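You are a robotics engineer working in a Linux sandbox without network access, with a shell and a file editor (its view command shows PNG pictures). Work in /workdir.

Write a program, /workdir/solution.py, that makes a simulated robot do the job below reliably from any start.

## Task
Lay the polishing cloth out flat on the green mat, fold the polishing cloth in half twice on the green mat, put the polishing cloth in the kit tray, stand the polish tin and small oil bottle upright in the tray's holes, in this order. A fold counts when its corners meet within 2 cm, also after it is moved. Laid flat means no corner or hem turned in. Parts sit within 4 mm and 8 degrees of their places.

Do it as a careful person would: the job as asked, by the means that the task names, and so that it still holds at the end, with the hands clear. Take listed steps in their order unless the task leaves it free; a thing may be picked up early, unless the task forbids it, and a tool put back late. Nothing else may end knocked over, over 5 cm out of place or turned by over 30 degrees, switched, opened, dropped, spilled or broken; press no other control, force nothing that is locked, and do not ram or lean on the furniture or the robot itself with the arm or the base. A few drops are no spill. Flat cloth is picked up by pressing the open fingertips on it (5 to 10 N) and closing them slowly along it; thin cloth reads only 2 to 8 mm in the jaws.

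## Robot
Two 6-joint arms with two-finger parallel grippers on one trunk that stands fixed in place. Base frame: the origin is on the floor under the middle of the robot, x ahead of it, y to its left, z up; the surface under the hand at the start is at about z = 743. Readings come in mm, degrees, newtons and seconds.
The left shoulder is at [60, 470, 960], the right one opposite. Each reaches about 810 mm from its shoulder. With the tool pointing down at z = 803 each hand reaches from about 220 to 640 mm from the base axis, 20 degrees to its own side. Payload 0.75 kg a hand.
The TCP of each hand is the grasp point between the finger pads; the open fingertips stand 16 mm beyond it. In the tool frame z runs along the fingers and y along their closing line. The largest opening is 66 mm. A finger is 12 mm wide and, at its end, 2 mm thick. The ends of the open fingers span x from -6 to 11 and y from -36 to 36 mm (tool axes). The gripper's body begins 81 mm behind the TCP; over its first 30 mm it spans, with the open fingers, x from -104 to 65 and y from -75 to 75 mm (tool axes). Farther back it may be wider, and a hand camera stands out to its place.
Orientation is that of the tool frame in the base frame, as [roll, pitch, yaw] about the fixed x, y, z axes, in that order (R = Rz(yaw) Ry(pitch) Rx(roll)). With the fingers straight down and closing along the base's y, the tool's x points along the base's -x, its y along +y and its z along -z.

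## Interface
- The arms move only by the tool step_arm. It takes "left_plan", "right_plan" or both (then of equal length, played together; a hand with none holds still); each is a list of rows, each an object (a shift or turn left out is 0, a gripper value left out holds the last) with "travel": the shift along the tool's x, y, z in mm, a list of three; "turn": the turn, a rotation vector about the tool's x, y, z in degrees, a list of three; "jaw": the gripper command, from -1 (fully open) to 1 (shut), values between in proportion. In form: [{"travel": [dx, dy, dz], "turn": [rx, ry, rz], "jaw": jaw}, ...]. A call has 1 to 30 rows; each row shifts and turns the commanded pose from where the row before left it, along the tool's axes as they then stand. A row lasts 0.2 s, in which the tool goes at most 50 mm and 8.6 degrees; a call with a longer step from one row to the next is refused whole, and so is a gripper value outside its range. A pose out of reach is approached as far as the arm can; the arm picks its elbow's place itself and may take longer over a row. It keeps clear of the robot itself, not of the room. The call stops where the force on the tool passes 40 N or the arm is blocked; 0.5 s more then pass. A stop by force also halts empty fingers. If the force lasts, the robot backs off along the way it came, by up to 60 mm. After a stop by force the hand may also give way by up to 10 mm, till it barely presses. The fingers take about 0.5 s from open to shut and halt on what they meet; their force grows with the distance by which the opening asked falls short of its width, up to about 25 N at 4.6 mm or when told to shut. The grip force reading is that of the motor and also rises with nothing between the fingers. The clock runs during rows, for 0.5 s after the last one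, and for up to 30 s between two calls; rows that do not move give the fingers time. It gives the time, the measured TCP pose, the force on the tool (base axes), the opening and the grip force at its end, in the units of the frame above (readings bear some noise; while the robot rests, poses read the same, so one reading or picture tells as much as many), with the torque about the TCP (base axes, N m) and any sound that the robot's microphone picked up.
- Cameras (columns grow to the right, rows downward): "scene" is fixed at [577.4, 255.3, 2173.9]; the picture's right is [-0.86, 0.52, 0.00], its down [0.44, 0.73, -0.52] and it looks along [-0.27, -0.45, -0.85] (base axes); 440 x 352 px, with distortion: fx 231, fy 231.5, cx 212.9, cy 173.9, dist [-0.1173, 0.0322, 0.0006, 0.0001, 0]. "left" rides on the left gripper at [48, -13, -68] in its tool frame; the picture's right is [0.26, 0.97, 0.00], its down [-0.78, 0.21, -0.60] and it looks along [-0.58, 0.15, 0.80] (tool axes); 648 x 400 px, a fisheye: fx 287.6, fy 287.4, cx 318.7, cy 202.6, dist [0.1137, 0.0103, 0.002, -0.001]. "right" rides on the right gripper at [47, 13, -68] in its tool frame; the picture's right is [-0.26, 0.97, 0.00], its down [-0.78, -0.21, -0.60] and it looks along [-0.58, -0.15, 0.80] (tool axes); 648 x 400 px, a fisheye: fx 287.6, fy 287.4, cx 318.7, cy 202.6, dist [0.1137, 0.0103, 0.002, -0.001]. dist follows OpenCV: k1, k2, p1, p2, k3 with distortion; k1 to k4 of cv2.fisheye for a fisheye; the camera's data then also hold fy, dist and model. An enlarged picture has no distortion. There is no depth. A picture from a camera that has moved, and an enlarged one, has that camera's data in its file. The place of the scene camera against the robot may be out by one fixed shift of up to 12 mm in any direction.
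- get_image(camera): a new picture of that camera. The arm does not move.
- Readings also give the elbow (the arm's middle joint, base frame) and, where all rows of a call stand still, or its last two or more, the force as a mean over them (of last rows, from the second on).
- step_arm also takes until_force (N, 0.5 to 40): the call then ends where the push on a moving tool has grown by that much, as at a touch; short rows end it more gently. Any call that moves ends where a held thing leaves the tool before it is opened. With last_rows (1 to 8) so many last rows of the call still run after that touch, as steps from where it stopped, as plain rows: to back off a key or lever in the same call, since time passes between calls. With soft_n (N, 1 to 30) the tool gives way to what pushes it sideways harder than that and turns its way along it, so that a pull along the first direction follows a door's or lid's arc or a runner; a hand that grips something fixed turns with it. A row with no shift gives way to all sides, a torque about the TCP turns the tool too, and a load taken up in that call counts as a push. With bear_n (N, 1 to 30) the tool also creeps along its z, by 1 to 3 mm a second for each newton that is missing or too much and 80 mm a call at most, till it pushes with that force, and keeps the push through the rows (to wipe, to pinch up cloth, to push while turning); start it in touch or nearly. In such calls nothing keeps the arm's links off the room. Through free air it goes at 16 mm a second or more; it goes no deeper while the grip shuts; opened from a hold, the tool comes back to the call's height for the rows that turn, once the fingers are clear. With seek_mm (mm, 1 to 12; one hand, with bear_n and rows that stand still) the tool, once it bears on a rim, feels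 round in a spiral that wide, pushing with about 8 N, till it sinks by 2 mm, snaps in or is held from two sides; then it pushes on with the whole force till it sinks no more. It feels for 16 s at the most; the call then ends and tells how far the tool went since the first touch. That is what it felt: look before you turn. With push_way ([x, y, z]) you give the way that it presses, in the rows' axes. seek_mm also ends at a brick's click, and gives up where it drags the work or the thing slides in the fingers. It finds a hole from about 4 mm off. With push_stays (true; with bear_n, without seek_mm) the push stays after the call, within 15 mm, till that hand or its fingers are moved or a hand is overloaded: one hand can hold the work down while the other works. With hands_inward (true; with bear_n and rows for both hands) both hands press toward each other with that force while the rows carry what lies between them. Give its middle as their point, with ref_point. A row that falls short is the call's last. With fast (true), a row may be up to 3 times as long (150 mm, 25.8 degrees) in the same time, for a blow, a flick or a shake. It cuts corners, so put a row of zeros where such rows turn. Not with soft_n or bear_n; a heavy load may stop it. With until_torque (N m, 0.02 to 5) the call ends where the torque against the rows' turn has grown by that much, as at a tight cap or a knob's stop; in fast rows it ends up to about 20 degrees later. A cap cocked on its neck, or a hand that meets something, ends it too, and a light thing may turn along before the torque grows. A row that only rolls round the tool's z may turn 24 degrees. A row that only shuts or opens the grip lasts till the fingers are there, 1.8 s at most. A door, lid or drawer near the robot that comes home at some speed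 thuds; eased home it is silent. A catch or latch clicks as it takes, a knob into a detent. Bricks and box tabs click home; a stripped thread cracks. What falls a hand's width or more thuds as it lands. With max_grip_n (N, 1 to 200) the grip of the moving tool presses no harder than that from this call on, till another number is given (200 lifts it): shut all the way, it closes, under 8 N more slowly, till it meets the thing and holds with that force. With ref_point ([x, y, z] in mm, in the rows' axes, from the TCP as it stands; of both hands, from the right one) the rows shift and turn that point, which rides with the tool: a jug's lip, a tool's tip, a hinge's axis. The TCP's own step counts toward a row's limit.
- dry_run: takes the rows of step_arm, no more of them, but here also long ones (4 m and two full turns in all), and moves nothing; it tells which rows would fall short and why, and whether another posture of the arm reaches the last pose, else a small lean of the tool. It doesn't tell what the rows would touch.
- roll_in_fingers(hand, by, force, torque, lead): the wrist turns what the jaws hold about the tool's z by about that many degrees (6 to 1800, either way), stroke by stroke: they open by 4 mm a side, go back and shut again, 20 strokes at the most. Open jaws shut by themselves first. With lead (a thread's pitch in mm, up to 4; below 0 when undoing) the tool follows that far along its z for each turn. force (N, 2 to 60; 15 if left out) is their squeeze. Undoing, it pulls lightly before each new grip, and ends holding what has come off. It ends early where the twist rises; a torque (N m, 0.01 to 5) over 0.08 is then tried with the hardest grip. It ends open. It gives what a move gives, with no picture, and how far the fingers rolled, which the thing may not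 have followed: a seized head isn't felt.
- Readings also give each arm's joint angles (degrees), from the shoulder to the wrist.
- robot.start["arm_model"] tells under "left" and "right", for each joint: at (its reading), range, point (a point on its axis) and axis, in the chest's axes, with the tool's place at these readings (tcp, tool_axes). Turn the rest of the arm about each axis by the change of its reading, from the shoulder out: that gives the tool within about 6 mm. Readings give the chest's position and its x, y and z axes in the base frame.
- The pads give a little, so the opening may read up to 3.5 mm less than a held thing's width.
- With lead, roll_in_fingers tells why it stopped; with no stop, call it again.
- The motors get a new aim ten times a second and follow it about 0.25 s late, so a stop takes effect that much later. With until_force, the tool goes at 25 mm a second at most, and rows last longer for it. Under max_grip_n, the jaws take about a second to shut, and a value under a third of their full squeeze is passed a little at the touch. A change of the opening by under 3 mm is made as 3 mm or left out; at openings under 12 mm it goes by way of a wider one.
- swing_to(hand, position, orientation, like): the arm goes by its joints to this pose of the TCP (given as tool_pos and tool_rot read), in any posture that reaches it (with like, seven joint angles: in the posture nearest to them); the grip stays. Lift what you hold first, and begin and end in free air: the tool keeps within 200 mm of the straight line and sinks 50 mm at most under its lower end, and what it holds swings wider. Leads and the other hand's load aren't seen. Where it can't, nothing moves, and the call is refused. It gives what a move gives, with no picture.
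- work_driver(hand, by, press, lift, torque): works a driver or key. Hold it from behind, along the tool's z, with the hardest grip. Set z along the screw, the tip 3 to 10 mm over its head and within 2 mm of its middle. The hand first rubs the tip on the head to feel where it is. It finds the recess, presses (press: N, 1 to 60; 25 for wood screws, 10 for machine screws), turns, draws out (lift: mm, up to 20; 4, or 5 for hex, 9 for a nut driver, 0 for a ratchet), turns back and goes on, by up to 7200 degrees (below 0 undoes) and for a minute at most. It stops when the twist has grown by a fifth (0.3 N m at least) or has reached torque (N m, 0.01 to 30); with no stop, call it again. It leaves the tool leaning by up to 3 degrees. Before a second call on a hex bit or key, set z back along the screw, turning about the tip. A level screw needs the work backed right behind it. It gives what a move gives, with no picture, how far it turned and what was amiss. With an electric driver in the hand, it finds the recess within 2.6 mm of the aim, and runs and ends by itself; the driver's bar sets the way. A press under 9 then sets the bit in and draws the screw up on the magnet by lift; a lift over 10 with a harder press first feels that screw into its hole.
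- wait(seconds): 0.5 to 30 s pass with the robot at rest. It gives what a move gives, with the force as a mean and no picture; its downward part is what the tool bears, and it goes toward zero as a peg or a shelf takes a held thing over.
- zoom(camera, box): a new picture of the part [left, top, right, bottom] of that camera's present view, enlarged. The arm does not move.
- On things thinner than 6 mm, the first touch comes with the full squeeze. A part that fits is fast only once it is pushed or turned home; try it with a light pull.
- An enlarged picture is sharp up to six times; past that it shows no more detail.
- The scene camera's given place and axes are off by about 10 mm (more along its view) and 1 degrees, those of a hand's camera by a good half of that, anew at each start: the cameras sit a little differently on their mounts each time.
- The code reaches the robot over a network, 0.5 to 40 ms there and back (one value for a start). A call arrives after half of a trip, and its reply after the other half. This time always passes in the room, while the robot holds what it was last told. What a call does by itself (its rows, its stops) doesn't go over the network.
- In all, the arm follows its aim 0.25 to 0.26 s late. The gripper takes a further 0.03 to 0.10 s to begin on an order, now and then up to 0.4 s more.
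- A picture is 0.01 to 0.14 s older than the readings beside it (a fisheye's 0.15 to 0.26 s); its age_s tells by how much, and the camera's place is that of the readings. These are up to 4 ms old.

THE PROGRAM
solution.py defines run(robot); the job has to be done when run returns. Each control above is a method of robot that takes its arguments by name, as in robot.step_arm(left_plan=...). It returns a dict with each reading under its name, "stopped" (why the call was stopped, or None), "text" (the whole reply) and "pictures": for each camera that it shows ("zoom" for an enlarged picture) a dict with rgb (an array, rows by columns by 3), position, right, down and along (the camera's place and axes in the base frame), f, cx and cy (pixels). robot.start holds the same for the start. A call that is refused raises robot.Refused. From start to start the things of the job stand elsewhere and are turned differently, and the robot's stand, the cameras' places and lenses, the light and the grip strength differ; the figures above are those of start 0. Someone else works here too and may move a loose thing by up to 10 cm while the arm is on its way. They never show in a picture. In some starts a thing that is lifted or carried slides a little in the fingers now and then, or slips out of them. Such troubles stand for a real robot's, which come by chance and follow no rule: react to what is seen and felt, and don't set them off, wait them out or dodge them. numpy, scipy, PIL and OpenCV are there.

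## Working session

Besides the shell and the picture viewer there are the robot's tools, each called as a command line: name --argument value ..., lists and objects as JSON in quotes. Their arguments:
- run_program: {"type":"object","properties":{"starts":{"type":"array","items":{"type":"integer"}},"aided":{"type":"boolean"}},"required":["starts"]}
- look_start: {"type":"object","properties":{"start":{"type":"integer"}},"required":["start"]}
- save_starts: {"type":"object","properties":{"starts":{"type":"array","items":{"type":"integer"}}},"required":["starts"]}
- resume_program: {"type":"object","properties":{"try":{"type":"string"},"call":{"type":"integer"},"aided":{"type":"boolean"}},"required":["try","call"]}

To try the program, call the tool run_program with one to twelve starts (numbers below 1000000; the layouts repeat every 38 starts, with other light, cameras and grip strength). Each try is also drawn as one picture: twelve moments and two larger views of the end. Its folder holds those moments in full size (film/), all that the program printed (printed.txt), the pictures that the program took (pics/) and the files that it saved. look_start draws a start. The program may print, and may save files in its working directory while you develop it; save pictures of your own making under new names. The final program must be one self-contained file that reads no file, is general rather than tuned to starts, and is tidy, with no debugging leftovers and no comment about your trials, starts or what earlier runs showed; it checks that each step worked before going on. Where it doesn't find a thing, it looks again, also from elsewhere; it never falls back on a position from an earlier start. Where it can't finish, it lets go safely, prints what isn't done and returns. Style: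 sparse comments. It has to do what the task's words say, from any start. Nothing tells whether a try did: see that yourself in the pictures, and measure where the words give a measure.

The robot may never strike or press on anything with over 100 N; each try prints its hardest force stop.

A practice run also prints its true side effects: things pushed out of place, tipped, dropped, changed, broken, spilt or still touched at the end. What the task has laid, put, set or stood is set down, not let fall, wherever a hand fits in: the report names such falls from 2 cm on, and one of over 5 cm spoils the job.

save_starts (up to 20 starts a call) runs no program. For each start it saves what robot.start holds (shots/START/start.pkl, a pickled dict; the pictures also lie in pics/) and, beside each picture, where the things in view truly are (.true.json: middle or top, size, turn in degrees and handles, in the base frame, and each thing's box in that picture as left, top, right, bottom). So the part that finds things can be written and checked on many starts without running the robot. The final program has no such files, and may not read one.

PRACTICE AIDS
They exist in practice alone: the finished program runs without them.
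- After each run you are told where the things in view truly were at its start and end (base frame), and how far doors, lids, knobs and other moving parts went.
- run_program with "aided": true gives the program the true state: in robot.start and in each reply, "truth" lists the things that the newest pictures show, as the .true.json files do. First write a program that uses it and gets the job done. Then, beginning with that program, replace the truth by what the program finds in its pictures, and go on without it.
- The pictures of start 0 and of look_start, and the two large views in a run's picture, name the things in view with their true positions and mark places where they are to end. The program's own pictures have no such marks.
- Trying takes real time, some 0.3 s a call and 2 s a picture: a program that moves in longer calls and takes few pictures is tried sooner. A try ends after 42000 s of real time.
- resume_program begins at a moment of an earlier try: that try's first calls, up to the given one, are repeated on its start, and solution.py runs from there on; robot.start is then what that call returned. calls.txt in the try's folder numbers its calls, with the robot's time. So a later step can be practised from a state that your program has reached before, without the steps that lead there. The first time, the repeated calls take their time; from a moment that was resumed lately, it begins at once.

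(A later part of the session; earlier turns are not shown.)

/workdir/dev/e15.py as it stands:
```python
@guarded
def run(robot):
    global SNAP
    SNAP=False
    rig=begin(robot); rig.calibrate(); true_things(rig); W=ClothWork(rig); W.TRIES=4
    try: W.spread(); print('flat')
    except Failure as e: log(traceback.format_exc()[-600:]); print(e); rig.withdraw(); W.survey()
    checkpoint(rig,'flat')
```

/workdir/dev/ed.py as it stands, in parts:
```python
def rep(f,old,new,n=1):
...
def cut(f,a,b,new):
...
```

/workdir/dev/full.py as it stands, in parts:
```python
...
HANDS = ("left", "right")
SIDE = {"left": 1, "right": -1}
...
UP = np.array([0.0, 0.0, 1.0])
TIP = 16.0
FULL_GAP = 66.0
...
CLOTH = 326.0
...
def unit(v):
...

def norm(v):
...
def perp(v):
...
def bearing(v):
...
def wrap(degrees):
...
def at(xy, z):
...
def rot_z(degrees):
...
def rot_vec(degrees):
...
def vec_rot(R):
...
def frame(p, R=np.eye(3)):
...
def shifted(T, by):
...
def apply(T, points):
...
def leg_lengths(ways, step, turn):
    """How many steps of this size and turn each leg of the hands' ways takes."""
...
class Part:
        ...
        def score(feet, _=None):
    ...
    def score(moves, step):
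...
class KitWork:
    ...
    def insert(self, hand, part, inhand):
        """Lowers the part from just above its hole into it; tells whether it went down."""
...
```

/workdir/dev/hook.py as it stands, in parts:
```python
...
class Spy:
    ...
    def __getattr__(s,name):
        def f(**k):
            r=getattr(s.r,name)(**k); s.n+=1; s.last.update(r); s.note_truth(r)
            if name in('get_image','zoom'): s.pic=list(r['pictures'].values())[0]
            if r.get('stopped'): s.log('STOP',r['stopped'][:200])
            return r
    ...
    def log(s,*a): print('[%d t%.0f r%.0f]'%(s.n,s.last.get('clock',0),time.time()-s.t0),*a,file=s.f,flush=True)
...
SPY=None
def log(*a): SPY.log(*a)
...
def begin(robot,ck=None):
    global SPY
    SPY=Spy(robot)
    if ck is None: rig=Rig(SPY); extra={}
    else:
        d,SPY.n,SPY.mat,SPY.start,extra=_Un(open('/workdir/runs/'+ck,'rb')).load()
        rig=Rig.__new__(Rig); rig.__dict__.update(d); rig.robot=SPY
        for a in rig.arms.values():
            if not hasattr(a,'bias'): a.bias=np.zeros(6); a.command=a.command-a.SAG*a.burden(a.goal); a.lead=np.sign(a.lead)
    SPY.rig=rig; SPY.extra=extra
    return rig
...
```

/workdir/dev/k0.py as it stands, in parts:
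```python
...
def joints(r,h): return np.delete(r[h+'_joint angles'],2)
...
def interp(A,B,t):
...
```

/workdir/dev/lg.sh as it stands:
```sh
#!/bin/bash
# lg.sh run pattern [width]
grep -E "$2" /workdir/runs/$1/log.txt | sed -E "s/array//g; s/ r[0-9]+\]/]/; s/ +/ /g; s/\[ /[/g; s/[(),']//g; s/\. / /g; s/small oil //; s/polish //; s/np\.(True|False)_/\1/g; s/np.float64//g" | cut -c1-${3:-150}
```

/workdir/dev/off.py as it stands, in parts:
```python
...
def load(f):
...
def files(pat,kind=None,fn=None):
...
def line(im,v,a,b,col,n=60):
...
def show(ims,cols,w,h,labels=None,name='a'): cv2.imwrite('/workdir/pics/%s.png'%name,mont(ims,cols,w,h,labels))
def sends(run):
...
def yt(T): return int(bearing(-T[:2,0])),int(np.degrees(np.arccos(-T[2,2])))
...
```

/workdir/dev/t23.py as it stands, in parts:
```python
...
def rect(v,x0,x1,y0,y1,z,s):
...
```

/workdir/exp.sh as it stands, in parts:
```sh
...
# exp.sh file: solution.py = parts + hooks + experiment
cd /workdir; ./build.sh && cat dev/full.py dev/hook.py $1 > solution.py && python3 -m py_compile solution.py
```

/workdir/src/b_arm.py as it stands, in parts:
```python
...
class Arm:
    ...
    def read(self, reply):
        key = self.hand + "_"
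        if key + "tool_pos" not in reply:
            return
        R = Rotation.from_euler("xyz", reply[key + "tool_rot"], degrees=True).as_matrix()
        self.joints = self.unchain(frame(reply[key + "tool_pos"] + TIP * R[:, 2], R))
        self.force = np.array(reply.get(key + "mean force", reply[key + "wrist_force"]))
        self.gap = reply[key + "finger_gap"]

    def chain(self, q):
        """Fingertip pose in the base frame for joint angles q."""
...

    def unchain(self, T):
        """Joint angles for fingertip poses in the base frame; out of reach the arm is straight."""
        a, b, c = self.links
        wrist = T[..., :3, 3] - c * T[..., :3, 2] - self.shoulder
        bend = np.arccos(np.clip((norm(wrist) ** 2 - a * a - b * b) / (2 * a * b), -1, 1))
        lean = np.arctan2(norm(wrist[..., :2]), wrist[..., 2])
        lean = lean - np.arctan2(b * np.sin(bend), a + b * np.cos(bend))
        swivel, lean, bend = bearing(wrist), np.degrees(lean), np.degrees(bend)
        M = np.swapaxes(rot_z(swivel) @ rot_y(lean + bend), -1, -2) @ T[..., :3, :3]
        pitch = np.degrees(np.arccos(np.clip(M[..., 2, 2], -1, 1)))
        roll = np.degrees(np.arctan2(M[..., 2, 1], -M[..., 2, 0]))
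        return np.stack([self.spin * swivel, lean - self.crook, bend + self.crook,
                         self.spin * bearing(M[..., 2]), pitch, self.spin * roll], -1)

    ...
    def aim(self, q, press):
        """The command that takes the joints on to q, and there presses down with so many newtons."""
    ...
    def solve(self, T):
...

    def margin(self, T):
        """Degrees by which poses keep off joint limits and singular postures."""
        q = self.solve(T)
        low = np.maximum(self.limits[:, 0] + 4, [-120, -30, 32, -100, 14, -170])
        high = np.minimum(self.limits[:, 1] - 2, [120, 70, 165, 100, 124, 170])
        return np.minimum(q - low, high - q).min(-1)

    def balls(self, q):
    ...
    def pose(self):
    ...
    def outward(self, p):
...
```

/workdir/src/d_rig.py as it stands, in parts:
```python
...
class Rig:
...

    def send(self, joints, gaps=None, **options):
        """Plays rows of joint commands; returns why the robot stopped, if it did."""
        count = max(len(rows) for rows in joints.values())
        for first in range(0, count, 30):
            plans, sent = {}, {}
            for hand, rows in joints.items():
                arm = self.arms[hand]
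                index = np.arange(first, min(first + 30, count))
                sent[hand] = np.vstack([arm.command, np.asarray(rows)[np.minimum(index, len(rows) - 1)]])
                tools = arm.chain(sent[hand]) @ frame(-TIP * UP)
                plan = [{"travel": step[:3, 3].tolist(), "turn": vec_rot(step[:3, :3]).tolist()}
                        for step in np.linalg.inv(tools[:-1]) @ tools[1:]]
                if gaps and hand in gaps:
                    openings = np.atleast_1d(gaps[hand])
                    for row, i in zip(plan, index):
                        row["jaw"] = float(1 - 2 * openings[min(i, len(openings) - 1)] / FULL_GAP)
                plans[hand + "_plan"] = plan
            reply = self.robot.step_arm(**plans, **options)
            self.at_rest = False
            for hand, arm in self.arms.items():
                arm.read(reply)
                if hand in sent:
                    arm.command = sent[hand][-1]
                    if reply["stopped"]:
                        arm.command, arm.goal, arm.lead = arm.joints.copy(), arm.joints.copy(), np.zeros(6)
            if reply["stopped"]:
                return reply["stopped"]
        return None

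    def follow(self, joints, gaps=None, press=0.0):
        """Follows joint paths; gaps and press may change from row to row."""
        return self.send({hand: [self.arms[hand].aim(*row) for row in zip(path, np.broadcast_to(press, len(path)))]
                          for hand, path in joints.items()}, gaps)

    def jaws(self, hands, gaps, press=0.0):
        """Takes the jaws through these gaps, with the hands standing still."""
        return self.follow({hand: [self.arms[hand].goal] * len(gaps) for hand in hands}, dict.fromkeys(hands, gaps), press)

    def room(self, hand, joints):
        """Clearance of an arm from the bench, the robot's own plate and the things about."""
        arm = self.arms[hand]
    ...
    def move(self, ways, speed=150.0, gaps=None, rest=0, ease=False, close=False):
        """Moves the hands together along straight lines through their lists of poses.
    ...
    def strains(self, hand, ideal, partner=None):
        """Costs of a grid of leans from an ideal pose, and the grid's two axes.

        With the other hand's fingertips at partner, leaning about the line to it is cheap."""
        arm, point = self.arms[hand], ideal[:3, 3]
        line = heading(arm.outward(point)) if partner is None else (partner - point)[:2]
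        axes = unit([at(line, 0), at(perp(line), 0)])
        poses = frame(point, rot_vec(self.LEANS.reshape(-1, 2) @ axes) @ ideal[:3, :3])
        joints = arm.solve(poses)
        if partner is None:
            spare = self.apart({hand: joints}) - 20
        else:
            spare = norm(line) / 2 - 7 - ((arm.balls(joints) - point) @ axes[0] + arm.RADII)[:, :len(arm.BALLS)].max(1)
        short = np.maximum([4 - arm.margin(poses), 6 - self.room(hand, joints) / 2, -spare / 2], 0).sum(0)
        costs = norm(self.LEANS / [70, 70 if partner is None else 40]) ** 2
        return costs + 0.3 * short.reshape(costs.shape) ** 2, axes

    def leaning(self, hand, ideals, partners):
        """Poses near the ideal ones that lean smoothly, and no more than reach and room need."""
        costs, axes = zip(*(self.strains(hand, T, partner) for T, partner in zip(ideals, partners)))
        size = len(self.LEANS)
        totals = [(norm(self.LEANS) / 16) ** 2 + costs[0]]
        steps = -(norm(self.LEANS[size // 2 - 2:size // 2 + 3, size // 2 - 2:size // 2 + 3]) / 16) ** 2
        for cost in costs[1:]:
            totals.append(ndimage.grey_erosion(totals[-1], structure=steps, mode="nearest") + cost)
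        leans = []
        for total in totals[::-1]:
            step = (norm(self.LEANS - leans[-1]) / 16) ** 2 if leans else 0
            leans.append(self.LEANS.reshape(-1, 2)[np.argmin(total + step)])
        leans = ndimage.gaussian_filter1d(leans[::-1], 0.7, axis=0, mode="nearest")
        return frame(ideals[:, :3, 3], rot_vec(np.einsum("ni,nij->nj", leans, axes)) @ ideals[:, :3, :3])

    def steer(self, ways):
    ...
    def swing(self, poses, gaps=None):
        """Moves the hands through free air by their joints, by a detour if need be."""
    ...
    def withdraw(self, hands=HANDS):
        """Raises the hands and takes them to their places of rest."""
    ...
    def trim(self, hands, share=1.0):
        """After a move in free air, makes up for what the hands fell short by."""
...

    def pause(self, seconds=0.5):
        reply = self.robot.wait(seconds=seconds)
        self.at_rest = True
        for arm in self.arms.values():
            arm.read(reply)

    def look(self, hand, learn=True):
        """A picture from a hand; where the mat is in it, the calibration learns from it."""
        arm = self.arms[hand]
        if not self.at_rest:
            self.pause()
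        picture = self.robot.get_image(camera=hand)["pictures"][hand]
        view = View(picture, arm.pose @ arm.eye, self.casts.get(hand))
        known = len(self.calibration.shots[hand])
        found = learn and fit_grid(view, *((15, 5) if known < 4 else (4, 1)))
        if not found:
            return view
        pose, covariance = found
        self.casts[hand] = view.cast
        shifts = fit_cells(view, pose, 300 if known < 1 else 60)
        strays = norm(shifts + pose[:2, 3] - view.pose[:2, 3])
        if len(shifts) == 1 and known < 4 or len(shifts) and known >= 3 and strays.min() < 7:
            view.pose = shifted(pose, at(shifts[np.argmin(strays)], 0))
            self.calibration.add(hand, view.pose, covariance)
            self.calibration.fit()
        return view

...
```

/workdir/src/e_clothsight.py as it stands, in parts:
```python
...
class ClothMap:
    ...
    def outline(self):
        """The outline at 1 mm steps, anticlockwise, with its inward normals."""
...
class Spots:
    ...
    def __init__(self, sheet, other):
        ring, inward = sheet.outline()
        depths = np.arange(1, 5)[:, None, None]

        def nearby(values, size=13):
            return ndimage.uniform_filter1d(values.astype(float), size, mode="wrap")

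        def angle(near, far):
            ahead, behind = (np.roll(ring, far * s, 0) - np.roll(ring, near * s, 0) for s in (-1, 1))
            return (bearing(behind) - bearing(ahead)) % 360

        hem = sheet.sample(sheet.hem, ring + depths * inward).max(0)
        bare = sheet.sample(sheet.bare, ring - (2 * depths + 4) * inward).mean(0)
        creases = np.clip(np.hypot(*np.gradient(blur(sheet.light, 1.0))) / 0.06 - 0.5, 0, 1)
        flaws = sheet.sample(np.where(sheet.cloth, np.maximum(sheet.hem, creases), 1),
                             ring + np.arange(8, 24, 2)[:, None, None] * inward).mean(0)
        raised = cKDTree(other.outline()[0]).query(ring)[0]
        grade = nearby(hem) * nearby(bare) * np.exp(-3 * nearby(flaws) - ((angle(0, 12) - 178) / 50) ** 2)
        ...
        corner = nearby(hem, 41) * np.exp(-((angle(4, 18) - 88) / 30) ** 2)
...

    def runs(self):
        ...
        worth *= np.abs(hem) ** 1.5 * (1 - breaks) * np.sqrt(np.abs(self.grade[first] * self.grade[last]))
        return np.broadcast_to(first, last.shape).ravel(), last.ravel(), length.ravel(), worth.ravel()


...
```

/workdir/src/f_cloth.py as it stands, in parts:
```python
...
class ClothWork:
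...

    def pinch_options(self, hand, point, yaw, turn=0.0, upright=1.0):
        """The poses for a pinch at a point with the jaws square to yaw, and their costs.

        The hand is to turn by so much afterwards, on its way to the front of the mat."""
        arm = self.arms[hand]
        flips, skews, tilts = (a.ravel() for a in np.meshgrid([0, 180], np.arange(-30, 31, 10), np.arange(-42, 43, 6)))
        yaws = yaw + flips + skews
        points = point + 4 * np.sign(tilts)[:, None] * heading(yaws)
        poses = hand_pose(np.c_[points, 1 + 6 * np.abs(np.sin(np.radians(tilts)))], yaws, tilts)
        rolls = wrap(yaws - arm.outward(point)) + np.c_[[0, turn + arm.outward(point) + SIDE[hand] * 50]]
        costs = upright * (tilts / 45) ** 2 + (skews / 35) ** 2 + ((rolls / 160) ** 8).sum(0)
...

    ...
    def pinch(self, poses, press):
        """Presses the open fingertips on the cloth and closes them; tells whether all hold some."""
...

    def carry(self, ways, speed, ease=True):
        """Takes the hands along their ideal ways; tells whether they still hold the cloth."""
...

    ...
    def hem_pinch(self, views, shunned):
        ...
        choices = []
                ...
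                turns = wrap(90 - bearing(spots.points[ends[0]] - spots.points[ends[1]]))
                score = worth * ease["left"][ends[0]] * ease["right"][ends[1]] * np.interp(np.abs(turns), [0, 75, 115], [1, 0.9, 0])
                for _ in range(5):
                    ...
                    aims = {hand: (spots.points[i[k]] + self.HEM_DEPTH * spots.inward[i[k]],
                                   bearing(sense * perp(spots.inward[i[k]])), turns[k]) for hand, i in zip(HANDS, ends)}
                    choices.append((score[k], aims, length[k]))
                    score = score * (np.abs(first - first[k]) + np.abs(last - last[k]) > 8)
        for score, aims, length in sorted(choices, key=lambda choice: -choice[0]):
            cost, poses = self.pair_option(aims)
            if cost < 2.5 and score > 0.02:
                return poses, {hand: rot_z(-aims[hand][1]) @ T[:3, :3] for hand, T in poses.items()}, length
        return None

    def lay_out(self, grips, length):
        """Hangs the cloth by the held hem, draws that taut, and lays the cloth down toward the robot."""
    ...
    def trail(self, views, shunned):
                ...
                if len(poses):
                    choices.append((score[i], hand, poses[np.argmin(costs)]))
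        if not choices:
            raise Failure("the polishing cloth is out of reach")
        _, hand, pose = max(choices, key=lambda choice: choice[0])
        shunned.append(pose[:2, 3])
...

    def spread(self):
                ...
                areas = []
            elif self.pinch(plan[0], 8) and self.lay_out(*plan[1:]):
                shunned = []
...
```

```bash
cd /workdir && for s in 0 1 5 7 9 18 26; do echo == $s; dev/lg.sh 027_start$s 'jaws|pinch ' 125 | grep -B2 pinch | grep -v '^--' | awk '/pinch/{print a; print} {a=$0}'; done; for s in 1 2; do tail -22 runs/027_start$s/log.txt | grep -E "^    [a-z]" | cut -c1-110; done
```

```text
== 0
[40 t53] jaws [l [2.8 -2.5 4.4] [11 -10 -4.] 2.0 r [4.3 2.1 6.3] [12 4 -4.] 1.5]
[41 t54] pinch True [2.0 1.5] [l [-26 27 2] -109 18 r [121 -108 3] 78 29]
== 1
[44 t67] jaws [l [2.7 0.5 -0.6] [3 -3 6.] 1.8 r [0.6 -0.7 -1.6] [0 1 6.] 1.8]
[45 t68] pinch True [1.8 1.6] [l [-89 -29 2] -116 11 r [-76 -176 1] -44 6]
[71 t124] jaws [l [0.7 0.1 -0.6] [2 -1 5.] 0.0 r [1  0.8 1.5] [2 1 9.] 6.9]
[72 t126] pinch False [0.0 1.6] [l [23 49 1] 7 0 r [-113 -117 1] 90 0]
== 5
[43 t60] jaws [l [5.5 -3  1.8] [2 -3 3.] 2.1 r [1.4 2.9 0.6] [-0 1 4.] 1.5]
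[44 t61] pinch True [2.0 1.5] [l [-6 -58 4] -69 36 r [153 -157 3] 40 24]
[71 t120] jaws [l [0.5 0.3 -0.3] [2 -2 6.] 0.8 r [-0  0.8 1.3] [0 0 9.] 7.1]
[72 t121] pinch False [0.0 1.5] [l [-133 151 1] 0 0 r [-198 -77 1] 97 0]
[89 t153] jaws [l [1.2 -0.2 0.2] [0 -1 6.] 0.0 r [1.7 0.8 0.7] [-0 -4 6.] 1.5]
[90 t154] pinch False [0.0 1.5] [l [-117 151 1] 6 0 r [-206 -79 1] 108 0]
[108 t182] jaws [l [0.1 0.1 0.1] [-0 1 3.] 3.5 r [1  0.5 0.5] [-2 -2 0.] 1.5]
[109 t183] pinch True [0.6 1.5] [l [-150 149 1] 1 0 r [-211 -82 1] 115 0]
== 7
[43 t58] jaws [l [5.6 -2.7 1.8] [-3 4 6.] 1.9 r [0  -0.2 -0.6] [-3 -1 8.] 0.0]
[44 t58] pinch False [1.9 0.0] [l [-43 -68 3] -98 29 r [113 -170 1] 35 0]
[61 t88] jaws [l [4.6 -3  2.1] [-3 5 5.] 1.9 r [1.5 1.4 3.5] [-0 1 7.] 1.5]
[62 t88] pinch True [1.9 1.5] [l [-43 -61 3] -104 29 r [103 -182 1] 38 0]
== 9
[43 t61] jaws [l [3.9 -2.5 1.9] [-1 2 7.] 0.0 r [0.1 2.7 0.8] [5 6 5.] 2.3]
[44 t62] pinch False [0.0 1.8] [l [-54 28 3] -89 24 r [34 -73 1] -16 6]
[62 t95] jaws [l [-0.7 0.2 -0.4] [1 -1 0.] 1.8 r [-0.6 -0  0.5] [-0 -0 -1.] 1.8]
[63 t96] pinch True [1.8 1.8] [l [-60 10 4] -80 36 r [14 -74 1] -9 0]
[89 t158] jaws [l [-0.2 -2.6 1.6] [0 -2 5.] 1.3 r [1.7 -1  2.3] [-0 -6 8.] 1.8]
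[90 t159] pinch True [1.3 1.6] [l [141 69 2] -8 18 r [-148 53 2] 0 11]
== 18
[43 t57] jaws [l [0 0 0.] [7 -6 1.] 0.0 r [0 0 0.] [2 2 0.] 0.0]
[44 t58] pinch False [0.0 0.0] [l [-83 61 2] -103 18 r [-4 -161 1] -17 0]
[60 t86] jaws [l [0.8 -1.3 0.1] [-0 0 -1.] 1.6 r [-0.1 -0.3 0.2] [2 0 1.] 0.0]
[61 t87] pinch False [1.6 0.0] [l [-78 -10 3] -33 29 r [10 -169 1] -20 0]
[78 t115] jaws [r [-1  -0.8 -2.3] [-0 -2 8.] 0.8]
[79 t116] pinch True [65.8 0.8] [r [-106 -72 1] 114 0]
== 26
[45 t78] jaws [l [-1.6 -0.1 -2 ] [2 -3 6.] 1.6 r [0.7 -1.4 0.4] [-4 -9 5.] 1.9]
[46 t79] pinch True [1.6 1.9] [l [88 -49 1] -98 0 r [-89 -82 1] -54 0]
[72 t128] jaws [l [1  -0.5 2.8] [2 -0 -4.] 1.8 r [3.8 1.1 6.3] [5 3 -4.] 1.4]
[73 t129] pinch True [1.8 1.4] [l [204 28 2] -80 18 r [188 -257 2] 87 11]
    rig.swing(above(65), dict.fromkeys(poses, self.PINCH_GAP))
    stopped = self.follow(joints, gaps)
    return self.send({hand: [self.arms[hand].aim(*row) for row in zip(path, np.broadcast_to(press, len(path)))
    r=_send(self,joints,*a,**k)
    reply = self.robot.step_arm(**plans, **options)
    r=getattr(s.r,name)(**k); s.n+=1; s.last.update(r); s.note_truth(r)
    r=f(self,*a,**k); log(name,fmt(self,r,*a) if fmt else r); return r
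    if self.pinch({hand: pose}, 8):
    r=f(self,*a,**k); log(name,fmt(self,r,*a) if fmt else r); return r
    rig.swing(above(65), dict.fromkeys(poses, self.PINCH_GAP))
    raise Failure("no clear way for the arms")
```

View /workdir/runs/027_start0/film.png

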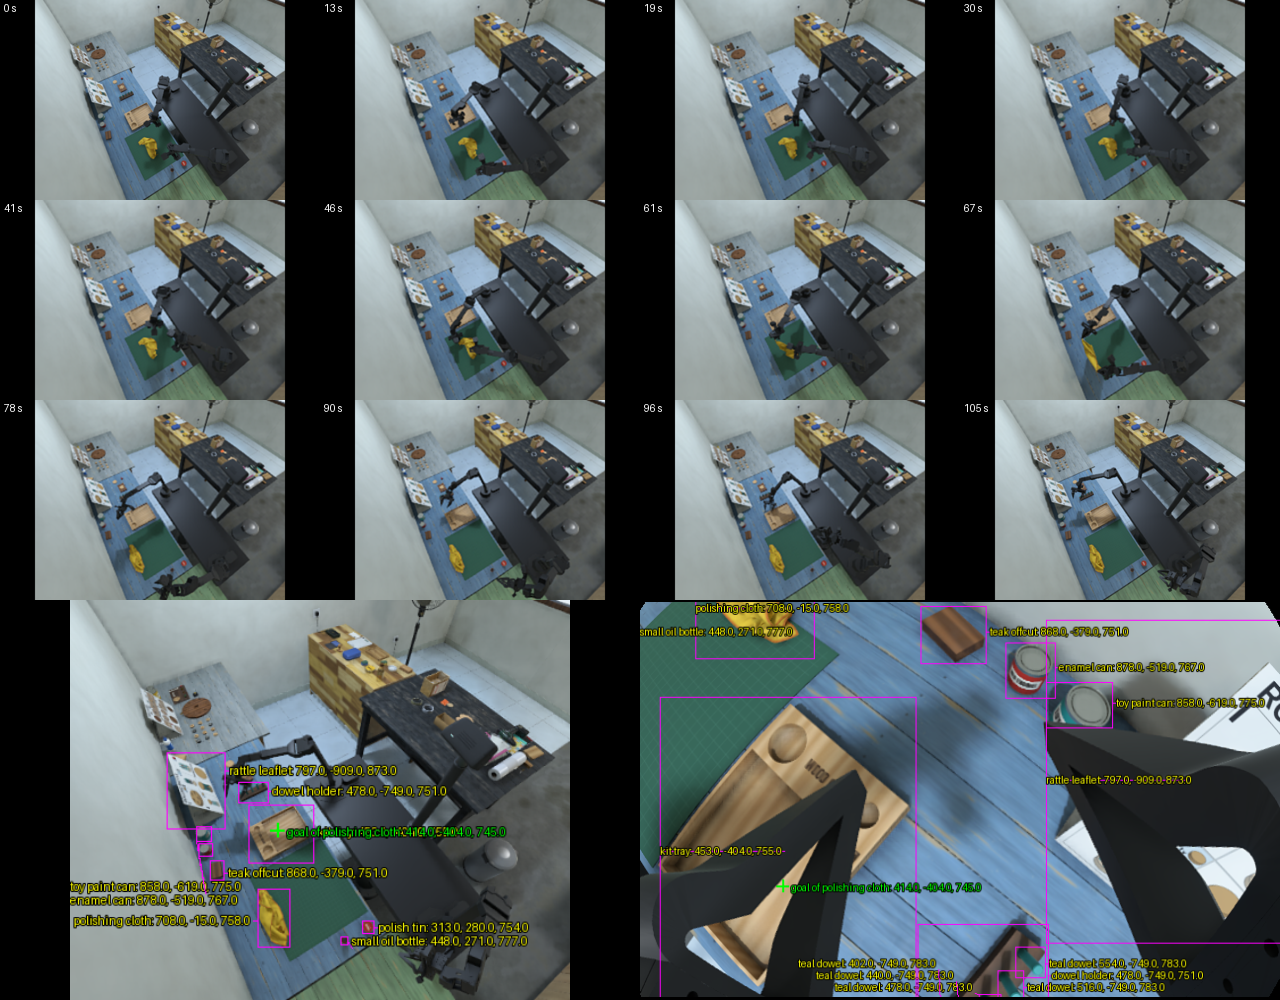

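```bash
cd /workdir/dev && cat > t34.py <<'E'
from off import *
run,a,b=sys.argv[1],int(sys.argv[2]),int(sys.argv[3])
np.set_printoptions(precision=0)
D={}
for s in sends(run):
    if a<=s['n']<=b: D.setdefault(s['n'],[[x for x in s['by'] if x not in('g','follow','send_','run')][-2:]]).append('%s %s %s F%s g%.1f'%(s['h'][0],s['T'][:3,3],(s['P']-s['T'])[:3,3],s['F'],s['gap']))
for n,v in D.items(): print(n,*v[0],' | '.join(' '.join(x.replace('.]',']').replace('. ',' ').replace('[ ','[').split()) for x in v[1:]))
E
python3 t34.py 027_start0 35 48; python3 t34.py 027_start5 67 72;  python3 t34.py 027_start7 39 44
```

```text
35 pinch swing l [-27 27 68] [2 -0 2] F[-10 8 1] g26.0 | r [121 -108 69] [-3 -1 -4] F[-3 0 1] g26.0
36 pinch move l [-27 27 19] [-0 -0 -1] F[1 -1 2] g26.0 | r [121 -108 20] [-1 -1 -1] F[-4 0 3] g26.0
37 pinch move l [-27 27 3] [-1 1 -1] F[-10 9 5] g26.0 | r [121 -108 4] [0 -0 1] F[-12 -5 3] g26.0
38 pinch jaws l [-26 28 3] [0 0 0] F[-0 -0 12] g4.4 | r [123 -107 4] [0 0 0] F[-4 -1 12] g3.7
39 pinch jaws l [-26 28 3] [1 -0 -1] F[4 -3 1] g2.0 | r [123 -107 4] [1 0 2] F[-12 -6 2] g1.5
40 pinch jaws l [-26 28 3] [3 -2 4] F[11 -10 -4] g2.0 | r [123 -107 4] [4 2 6] F[12 4 -4] g1.5
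41 pinch move l [-27 27 23] [4 -2 12] F[3 -3 -4] g2.0 | r [121 -108 24] [6 2 15] F[13 5 -5] g1.5
43 carry move l [218 152 361] [-3 4 14] F[-14 5 -5] g2.0 | r [218 -113 361] [-4 0 17] F[-12 -7 -4] g1.5
44 carry move l [218 163 361] [-4 -5 10] F[14 -7 3] g2.0 | r [218 -124 361] [-3 10 15] F[14 8 2] g1.5
46 carry move l [-192 157 11] [390 1 356] F[-1 1 -4] g2.0 | r [-192 -117 11] [403 5 362] F[13 8 1] g1.5
47 release move l [-197 157 12] [389 5 357] F[14 -6 3] g27.7 | r [-197 -117 12] [405 5 359] F[13 7 2] g27.9
48 release move l [-223 157 72] [357 22 331] F[10 -6 5] g27.7 | r [-223 -117 72] [370 -27 302] F[9 4 1] g27.9
67 pinch swing l [-134 151 66] [-1 -1 1] F[0 -0 2] g25.8 | r [-199 -78 66] [-2 -0 0] F[-0 0 2] g25.9
68 pinch move l [-134 151 17] [1 -0 1] F[-1 -1 2] g25.8 | r [-199 -78 17] [-1 1 0] F[0 1 3] g25.9
69 pinch move l [-134 151 1] [-0 1 0] F[1 -1 3] g25.8 | r [-199 -78 1] [-3 -0 1] F[-2 -2 6] g25.8
70 pinch jaws l [-134 151 1] [0 0 -0] F[-0 -1 14] g1.0 | r [-199 -78 1] [0 1 1] F[-0 -1 15] g7.8
71 pinch jaws l [-134 151 1] [0 0 -0] F[2 -2 6] g0.8 | r [-199 -78 1] [-0 1 1] F[0 0 9] g7.1
72 pinch move l [-135 154 19] [0 0 0] F[1 -2 -0] g0.0 | r [-199 -79 20] [0 0 0] F[1 0 1] g1.5
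39 pinch swing l [-43 -69 69] [0 -1 1] F[-7 11 1] g25.8 | r [113 -171 66] [-2 -0 -0] F[0 0 2] g25.8
40 pinch move l [-43 -69 20] [-0 1 2] F[0 -2 1] g25.8 | r [113 -171 17] [-1 -1 -0] F[1 1 2] g25.8
41 pinch move l [-43 -69 4] [0 -2 2] F[-8 11 5] g25.8 | r [113 -171 1] [0 -0 1] F[1 2 2] g25.8
42 pinch jaws l [-43 -69 4] [6 -3 2] F[0 0 12] g1.9 | r [113 -171 1] [0 -0 -1] F[-2 -0 14] g0.0
43 pinch jaws l [-43 -69 4] [6 -3 2] F[-3 4 6] g1.9 | r [113 -171 1] [0 -0 -1] F[-3 -1 8] g0.0
44 pinch move l [-43 -69 24] [4 0 -1] F[ 9 -13 -5] g1.9 | r [113 -171 21] [0 -0 0] F[6 3 -4] g0.0
```

```bash
cd /workdir/dev && python3 t34.py 027_start9 59 66; python3 t34.py 027_start26 69 75; python3 t34.py 027_start5 72 75; sed -n '38,47p' ../runs/027_start0/calls.txt | cut -c1-260
cat > t35.py <<'E'
# pinch spots on the last survey before each pinch
from off import *
from t23 import rect
import re
ims=[];lab=[]
for run in sorted(glob.glob('/workdir/runs/'+sys.argv[1])):
    run=os.path.basename(run); S=sends(run); F=files(run,'zoom')
    for l in open('/workdir/runs/%s/log.txt'%run):
        m=re.match(r'\[(\d+) .*\] pinch ',l)
        if not m: continue
        n=int(m[1])
        for h in HANDS:
            E=[s for s in S if s['h']==h and s['n']==n]
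            if not E or not eval(sys.argv[2],dict(g=E[0]['gap'])): continue
            J=[s for s in S if s['h']==h and s['n']<n and 'jaws' in s['by']][-1]; c=J['P'][:3,3]
            for f in [f for f in F if int(os.path.basename(f)[:4])<n][-2:]:
                v=load(f); R=50; im=rect(v,c[0]-R,c[0]+R,c[1]-R,c[1]+R,2,1.5); P=lambda p:(int((c[1]+R-p[1])*1.5),int((c[0]+R-p[0])*1.5))
                for y in(13,-13): cv2.line(im,P(apply(J['P'],[-6,y,0])),P(apply(J['P'],[6,y,0])),(255,0,0),1)
                ims.append(im); lab.append('%s %d%s %.1f %d'%(run[9:],n,h[0],E[0]['gap'],yt(J['P'])[1]))
show(ims,10,150,150,lab)
E
python3 t35.py '027*' 'g<1.4'
```

```text
59 pinch move l [-61 11 5] [-1 -3 3] F[-3 4 6] g26.0 | r [15 -75 1] [1 0 1] F[0 -1 3] g25.7
60 pinch jaws l [-58 6 8] [0 0 0] F[-1 2 14] g8.6 | r [14 -73 2] [0 0 0] F[-1 -2 14] g8.1
61 pinch jaws l [-58 6 8] [-0 1 -1] F[-2 2 8] g1.8 | r [14 -73 2] [0 0 -0] F[5 6 6] g1.8
62 pinch jaws l [-58 6 8] [-1 0 -0] F[1 -1 0] g1.8 | r [14 -73 2] [-1 -0 0] F[-0 -0 -1] g1.8
63 pinch move l [-61 11 25] [-1 2 -2] F[4 -4 -5] g1.8 | r [15 -75 21] [-1 1 -1] F[2 3 -4] g1.8
65 carry move l [262 22 361] [1 0 -4] F[-14 5 -1] g1.8 | r [262 -85 361] [-0 -1 -3] F[-14 -10 -4] g1.8
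66 carry move l [262 33 361] [-0 -3 -3] F[-11 4 0] g1.8 | r [262 -96 361] [-0 -0 -5] F[-11 -11 -3] g1.8
69 pinch move l [205 28 3] [-0 0 1] F[-2 2 3] g25.9 | r [188 -258 2] [1 -1 1] F[-3 -2 2] g26.5
70 pinch jaws l [205 26 3] [0 0 0] F[3 -1 14] g10.8 | r [188 -257 2] [0 0 0] F[3 1 12] g8.7
71 pinch jaws l [205 26 3] [-0 -0 0] F[6 -4 1] g1.8 | r [188 -257 2] [1 0 -2] F[12 7 0] g1.4
72 pinch jaws l [205 26 3] [1 -1 3] F[2 -0 -4] g1.8 | r [188 -257 2] [4 1 6] F[5 3 -4] g1.4
73 pinch move l [205 28 23] [5 -1 14] F[3 -1 -4] g1.8 | r [188 -258 22] [5 2 15] F[1 -0 -4] g1.4
74 carry move l [306 83 361] [-4 -2 18] F[-8 1 -5] g1.8 | r [306 -193 361] [-4 -2 17] F[-12 -7 -4] g1.2
75 carry move l [306 94 361] [-5 -4 15] F[-13 7 -7] g1.8 | r [306 -204 361] [-5 -2 18] F[-13 -6 -4] g1.2
72 pinch move l [-135 154 19] [0 0 0] F[1 -2 -0] g0.0 | r [-199 -79 20] [0 0 0] F[1 0 1] g1.5
73 let_down jaws l [-135 154 19] [0 -1 0] F[0 -0 -3] g26.0
74 withdraw move l [-135 154 70] [3 -5 6] F[0 0 -4] g26.0
75 withdraw swing l [-149 399 250] [1 -2 2] F[5 -3 1] g26.0
38 50.9 s step_arm
39 52.3 s step_arm
40 53.1 s step_arm
41 54.0 s step_arm
42 61.2 s step_arm
43 64.6 s step_arm
44 65.7 s step_arm
45 67.2 s step_arm
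46 67.9 s step_arm
47 69.5 s step_arm
```

View /workdir/pics/a.png

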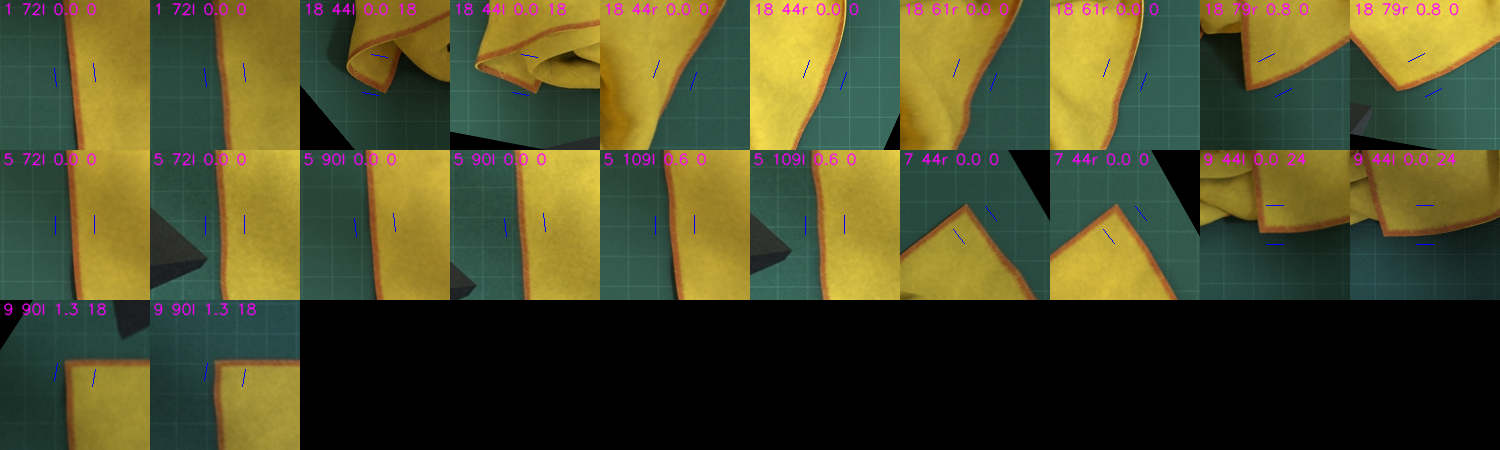

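```bash
cd /workdir && grep -n -A22 "def pinch(" old/src_1/f_cloth.py | head -40; grep -n "GAP\b.*=\|DEPTH\|INSET\|inward" old/src_1/f_cloth.py | head; for r in 013; do cat runs/${r}_*/log.txt | grep " pinch " | grep -c True;  cat runs/${r}_*/log.txt | grep " pinch " | grep -c False; done
cat > solution.py <<'E'
import numpy as np
def run(robot):
    s=robot.start
    def p(t,r,n=0): print(t,r['clock'],r['left_tool_pos'],r['left_tool_rot'],r['stopped'],r['text'][:n])
    r=robot.step_arm(left_plan=[{'travel':[-40,0,0]}]*12); p('far',r,420); print([k for k in r if 'left' not in k and 'right' not in k])
    r=robot.step_arm(left_plan=[{'travel':[40,0,0]}]*3); p('back',r)
    for k in range(2):
        r=robot.swing_to(hand='left',position=[450,200,900],orientation=[180,0,180]); p('swing',r,100*(1-k))
    r=robot.swing_to(hand='left',position=[450,200,905],orientation=[180,0,180]); p('swing',r)
    r=robot.step_arm(left_plan=[{'travel':[0,0,-40]}]*2); p('up',r)
    r=robot.step_arm(left_plan=[{'travel':[0,0,40]}]*2); p('down',r)
    print(robot.dry_run(left_plan=[{'travel':[0,0,1]}])['text'][:300])
E
```

```text
92:    def pinch(self, poses):
93-        """Presses the fingertips on the cloth and closes them; tells whether all hold some."""
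94-        rig = self.rig
95-
96-        def above(height):
97-            return {hand: shifted(T, height * UP) for hand, T in poses.items()}
98-
99-        rig.swing(above(65), dict.fromkeys(poses, PINCH_GAP))
100-        rig.move(above(14), 70)
101-        rig.trim(poses)
102-        rig.move(above(-4), 24)
103-        closing = np.r_[np.linspace(PINCH_GAP, 0, 6)[1:], 0]
104-        if rig.move(above(-6), 1.7, dict.fromkeys(poses, closing)):
105-            rig.move(above(-5), 10, dict.fromkeys(poses, 0))
106-        rig.move(above(20), 60, dict.fromkeys(poses, 0))
107-        return self.holding(poses)
108-
109-    def take(self, hands, holds, worth):
110-        """Pinches the best of the holds with one of the hands; returns the hand and the hold."""
111-        choices = []
112-        for hold in sorted((hold for hold in holds if worth(hold) > 0), key=worth)[-14:]:
113-            tried = sum(norm(hold.point - point) < 25 for point in self.missed)
114-            for hand in hands:
4:PINCH_GAP = 28.0
69:        sideways = np.abs(heading(yaws) @ hold.inward)
71:        points = np.c_[hold.point[:2] + depth[:, None] * hold.inward, 7 * np.sin(np.radians(tilts))]
127:        self.twists[hand] = self.arms[hand].yaw(pose) - bearing(hold.inward)
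234:            facing = min(-pair[0].inward @ unit(line), pair[1].inward @ unit(line))
235:            if 0.8 < norm(line) / CLOTH < 1.05 and facing > 0.3 and abs(pair[0].inward @ pair[1].inward) < 0.7:
269:            inward = unit(ends[OTHER[hand]] - ends[hand])
270:            yaws = bearing(inward) + flips + skews
271:            points = ends[hand] + 9 * inward + 4 * np.sign(tilts)[:, None] * heading(yaws)
134
15
```

resume_program --try "027_start0" --call 0

```text
refused: call: 1 to 79 in that try
```

resume_program --try "027_start0" --call 1

```text
start 0: the program ran to its end; ended at 11 s after 8 calls; force stops 0; side effects: none; picture: runs/028_start0/film.png
truly, at the start (base frame, mm): polishing cloth middle [527.0, -31.0, 758.0], its own corners [[487.0, 74.0, 751.0], [524.0, -35.0, 744.0], [611.0, -105.0, 747.0], [472.0, 26.0, 749.0]], 24% lying open; green mat top [493.0, -19.0, 743.0], turned -90.0 degrees; kit tray top [414.0, -404.0, 745.0], turned -90.0 degrees; polish tin middle [313.0, 280.0, 754.0], turned -92.0 degrees; small oil bottle middle [448.0, 271.0, 777.0], turned 172.0 degrees; kit tray middle [453.0, -404.0, 755.0], turned -90.0 degrees
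truly, at the end (base frame, mm): polishing cloth middle [527.0, -31.0, 758.0], its own corners [[487.0, 74.0, 751.0], [524.0, -35.0, 744.0], [611.0, -105.0, 747.0], [472.0, 26.0, 749.0]], 24% lying open; green mat top [493.0, -19.0, 743.0], turned -90.0 degrees; kit tray top [414.0, -404.0, 745.0], turned -90.0 degrees; polish tin middle [313.0, 280.0, 754.0], turned -92.0 degrees; small oil bottle middle [448.0, 271.0, 777.0], turned 172.0 degrees
far 4.4 [414.4, 91.3, 1126.1] [177.4, 9.4, 120.1] None clock: 4.4
left_tool_pos: [414.4, 91.3, 1126.1]
left_tool_rot: [177.4, 9.4, 120.1]
left_wrist_force: [-3.5, 3.8, -1.4]
left_ft_torque: [-0.1, -0.06, -0.13]
left_finger_gap: 66.0
left_grip_force: 0.0
left_joint angles: [47.1, 40.2, 0.0, 14.8, -0.5, 115.3, -12.9]
left_elbow: [222.9, 294.8, 1150.9]
left hand out of reach, approached as far as the arm can: row 3 (row 3: the arm is stretched; short by 32.0 mm and 0.0 degr
['stopped', 'text', 'clock', 'chest position', 'chest axes', 'pictures']
back 5.9 [354.1, 188.3, 1102.2] [177.4, 9.0, 120.3] None 
swing 7.3 [447.4, 199.5, 896.2] [179.7, -0.4, 179.5] None clock: 7.3
left_tool_pos: [447.4, 199.5, 896.2]
left_tool_rot: [179.7, -0.4, 179.5]
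left_wrist_force
swing 8.0 [447.6, 199.4, 895.8] [179.7, -0.4, 179.6] None 
swing 8.8 [445.8, 200.9, 896.2] [179.3, -0.9, 179.6] None 
up 9.7 [446.3, 200.9, 964.5] [178.6, -2.0, 179.7] None 
down 10.6 [448.1, 199.2, 902.2] [179.6, -0.5, 179.6] None 
every row is in reach
```

```bash
cd /workdir && cat > /tmp/p.py <<'E'
import sys; sys.path.insert(0,'/workdir/dev')
from ed import *
f='src/d_rig.py'
cut(f,"    def send(self","    def follow(",'''    def send(self, joints, gaps=None, **options):
        """Plays rows of joint commands; tells whether the robot stopped short of their end."""
        paths = {hand: np.vstack([self.arms[hand].command, rows]) for hand, rows in joints.items()}
        parts = np.ceil(leg_lengths({hand: self.arms[hand].tool(path) for hand, path in paths.items()}, 48, 8.2))
        marks = np.concatenate([[0], *(row + np.arange(1, count + 1) / count for row, count in enumerate(parts))])
        plans = {}
        for hand, path in paths.items():
            tools = self.arms[hand].tool(np.transpose([np.interp(marks, np.arange(len(path)), q) for q in path.T]))
            plans[hand] = [{"travel": step[:3, 3].round(6).tolist(), "turn": vec_rot(step[:3, :3]).round(6).tolist()}
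                           for step in np.linalg.inv(tools[:-1]) @ tools[1:]]
            if gaps and hand in gaps:
                openings = np.atleast_1d(gaps[hand])
                for row, gap in zip(plans[hand], np.interp(marks[1:] - 1, np.arange(len(openings)), openings)):
                    row["jaw"] = float(1 - 2 * gap / FULL_GAP)
            self.arms[hand].command = path[-1]
        for first in range(0, len(marks) - 1, 30):
            reply = self.read(self.robot.step_arm(
                **{hand + "_plan": plan[first:first + 30] for hand, plan in plans.items()}, **options))
            if reply["stopped"] or "out of reach" in reply["text"]:
                self.anchor(joints)
                return True
        return False

    def read(self, reply, at_rest=False):
        self.at_rest = at_rest
        for arm in self.arms.values():
            arm.read(reply)
        return reply

    def anchor(self, hands):
        """Holds the hands where they are, by a command that does not build on the ones before."""
        for hand in hands:
            arm = self.arms[hand]
            arm.goal, arm.lead = arm.joints.copy(), np.zeros(6)
            arm.command = arm.aim(arm.goal, 0)
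            tool = arm.tool(arm.command)
            angles = Rotation.from_matrix(tool[:3, :3]).as_euler("xyz", degrees=True)
            try:
                self.read(self.robot.swing_to(hand=hand, position=tool[:3, 3].tolist(),
                                              orientation=angles.tolist(), like=arm.posture))
            except self.robot.Refused:
                arm.command = arm.joints.copy()

''')
rep(f,'''        arm = self.arms[hand]
        self.send({hand: [arm.command] * 3}, bear_n=6, seek_mm=5)
        arm.command, arm.goal = arm.joints.copy(), arm.joints.copy()
''','''        self.send({hand: [self.arms[hand].command] * 3}, bear_n=6, seek_mm=5)
        self.anchor([hand])
''')
cut(f,"    def pause(self","    def look(self","")
rep(f,"            self.pause()\n","            self.read(self.robot.wait(seconds=0.5), at_rest=True)\n")
rep(f,"short = np.maximum([4 - arm.margin(poses),","short = np.maximum([4 - arm.margin(poses, roll=False),")
rep(f,'''        return frame(ideals[:, :3, 3], rot_vec(np.einsum("ni,nij->nj", leans, axes)) @ ideals[:, :3, :3])
''','''        poses = frame(ideals[:, :3, 3], rot_vec(np.einsum("ni,nij->nj", leans, axes)) @ ideals[:, :3, :3])
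        return self.arms[hand].within_roll(poses)
''')
rep(f,'''                stopped = self.follow(joints, gaps)
                if stopped:
''','''                if self.follow(joints, gaps):
''')
f='src/b_arm.py'
rep(f,'''        self.force = np.array(reply.get(key + "mean force", reply[key + "wrist_force"]))
''','''        self.force = np.array(reply.get(key + "mean force", reply[key + "wrist_force"]))
        self.posture = list(reply[key + "joint angles"])
''')
rep(f,'''    def unchain(self''','''    def tool(self, q):
        return self.chain(q) @ frame(-TIP * UP)

    def unchain(self''')
rep(f,"def margin(self, T):","def margin(self, T, roll=True):")
rep(f,'''        return np.minimum(q - low, high - q).min(-1)
''','''        return np.minimum(q - low, high - q)[..., :5 + roll].min(-1)

    def within_roll(self, way):
        """The poses of a way that begins here, rolled back where the wrist would reach its limit."""
        rolls = np.degrees(np.unwrap(np.radians(np.r_[self.goal[5], self.solve(way)[:, 5]])))[1:]
        return way @ frame(np.zeros(3), rot_z(self.spin * (np.clip(rolls, -166, 166) - rolls)))
''')
f='src/e_clothsight.py'
rep(f,'''        ring, inward = sheet.outline()
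        depths = np.arange(1, 5)''','''        self.openness = min(sheet.area, other.area) / CLOTH ** 2
        ring, inward = sheet.outline()
        depths = np.arange(1, 5)''')
rep(f,'''        return np.broadcast_to(first''','''        worth *= np.minimum(norm(self.points[last] - self.points[first]) / (length + 1), 1) ** (14 * max(self.openness - 0.27, 0))
        return np.broadcast_to(first''')
f='src/f_cloth.py'
cut(f,"    def pinch(self","    def carry(self",'''    def pinch(self, poses, inward, press=8.0):
        """Presses the open fingertips on the cloth and closes them; tells whether all hands hold some.

        A hand that comes up empty tries again farther inward."""
        rig, empty = self.rig, dict(poses)

        def above(height):
            return {hand: shifted(T, height * UP) for hand, T in empty.items()}

        rig.withdraw([hand for hand in HANDS if hand not in poses])
        rig.swing(above(65), dict.fromkeys(poses, self.PINCH_GAP))
        for _ in range(3):
            rig.move(above(16), 70, dict.fromkeys(empty, self.PINCH_GAP), rest=1, close=True)
            rig.trim(empty)
            rig.move(above(0), 30, close=True)
            rig.jaws(empty, [self.PINCH_GAP] * 2, [press / 2, press])
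            if rig.jaws(empty, np.r_[np.linspace(self.PINCH_GAP, 0, 7)[1:], 0], press):
                rig.jaws(empty, [0, 0, 0], press)
            rig.jaws(empty, [0])
            rig.move(above(20), 60, close=True)
            empty = {hand: shifted(T, at(4 * inward[hand], 0)) for hand, T in empty.items() if self.arms[hand].gap < 1}
            if not empty:
                break
        return not empty and self.holding(poses)

    def holding(self, hands=HANDS):
        return all(0.4 < self.arms[hand].gap < 15 for hand in hands)

''')
rep(f,"[0, 75, 115], [1, 0.9, 0]","[0, 95, 120], [1, 0.85, 0]")
rep(f,"choices.append((score[k], aims, length[k]))","choices.append((score[k], aims, {hand: spots.inward[i[k]] for hand, i in zip(HANDS, ends)}, length[k]))")
rep(f,"for score, aims, length in sorted","for score, aims, inward, length in sorted")
rep(f,"return poses, {hand: rot_z(","return poses, inward, {hand: rot_z(")
rep(f,"elif self.pinch(plan[0], 8) and self.lay_out(*plan[1:]):","elif self.pinch(*plan[:2]) and self.lay_out(*plan[2:]):")
rep(f,"bearing(sense * perp(spots.inward[i[k]])), turns[k]) for hand","bearing(sense * perp(spots.inward[i[k]]))) for hand")
rep(f,'''    def pinch_options(self, hand, point, yaw, turn=0.0, upright=1.0):
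        """The poses for a pinch at a point with the jaws square to yaw, and their costs.

        The hand is to turn by so much afterwards, on its way to the front of the mat."""
''','''    def pinch_options(self, hand, point, yaw, upright=1.0):
        """The poses for a pinch at a point with the jaws square to yaw, and their costs.

        The wrist is to have room for turning yaw toward the robot's left afterwards."""
''')
rep(f,"np.c_[[0, turn + arm.outward(point) + SIDE[hand] * 50]]","np.c_[[0, wrap(90 - yaw) + arm.outward(point) + SIDE[hand] * 55]]")
rep(f,"choices.append((score[i], hand, poses[np.argmin(costs)]))","choices.append((score[i], hand, poses[np.argmin(costs)], spots.inward[i]))")
rep(f,"_, hand, pose = max(choices","_, hand, pose, inward = max(choices")
rep(f,'''        if self.pinch({hand: pose}, 8):
            arm, side = self.arms[hand], SIDE[hand]
            points = [at(pose[:2, 3], 250), at(self.place + [0, -side * 140], 450), at(self.place + [-30, side * 140], 110),
                      at(self.place + [-110, side * 160], 15)]
''','''        if self.pinch({hand: pose}, {hand: inward}):
            arm, side = self.arms[hand], SIDE[hand]
            points = [at(pose[:2, 3], 250), at(arm.root + 700 * unit(self.place + [40, 0] - arm.root), 440),
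                      at(self.place + [-70, side * 140], 110), at(self.place + [-120, side * 170], 15)]
''')
rep('dev/hook.py',"            if not hasattr(a,'bias')","            if not hasattr(a,'posture'): a.posture=list(robot.start.get(a.hand+'_joint angles',SPY.start[a.hand+'_joint angles']))\n            if not hasattr(a,'bias')")
rep('dev/hook.py',"            if r.get('stopped'): s.log('STOP',r['stopped'][:200])","            if r.get('stopped'): s.log('STOP',name,r['stopped'][:60])\n            if 'out of reach' in r.get('text',''): s.log('STOP short',r['text'].split('out of reach')[1][30:130])")
rep('dev/hook.py',"            r=getattr(s.r,name)(**k); s.n+=1;","            try: r=getattr(s.r,name)(**k)\n            except s.Refused as e: s.log('STOP refused',name,e); raise\n            s.n+=1;")
E
python3 /tmp/p.py; sed -i 's/W.TRIES=4/W.TRIES=5/' dev/e15.py; ./exp.sh dev/e15.py; grep -n "pause\|\.force" src/*.py
```

```text
src/b_arm.py:44:        self.force = np.array(reply.get(key + "mean force", reply[key + "wrist_force"]))
```

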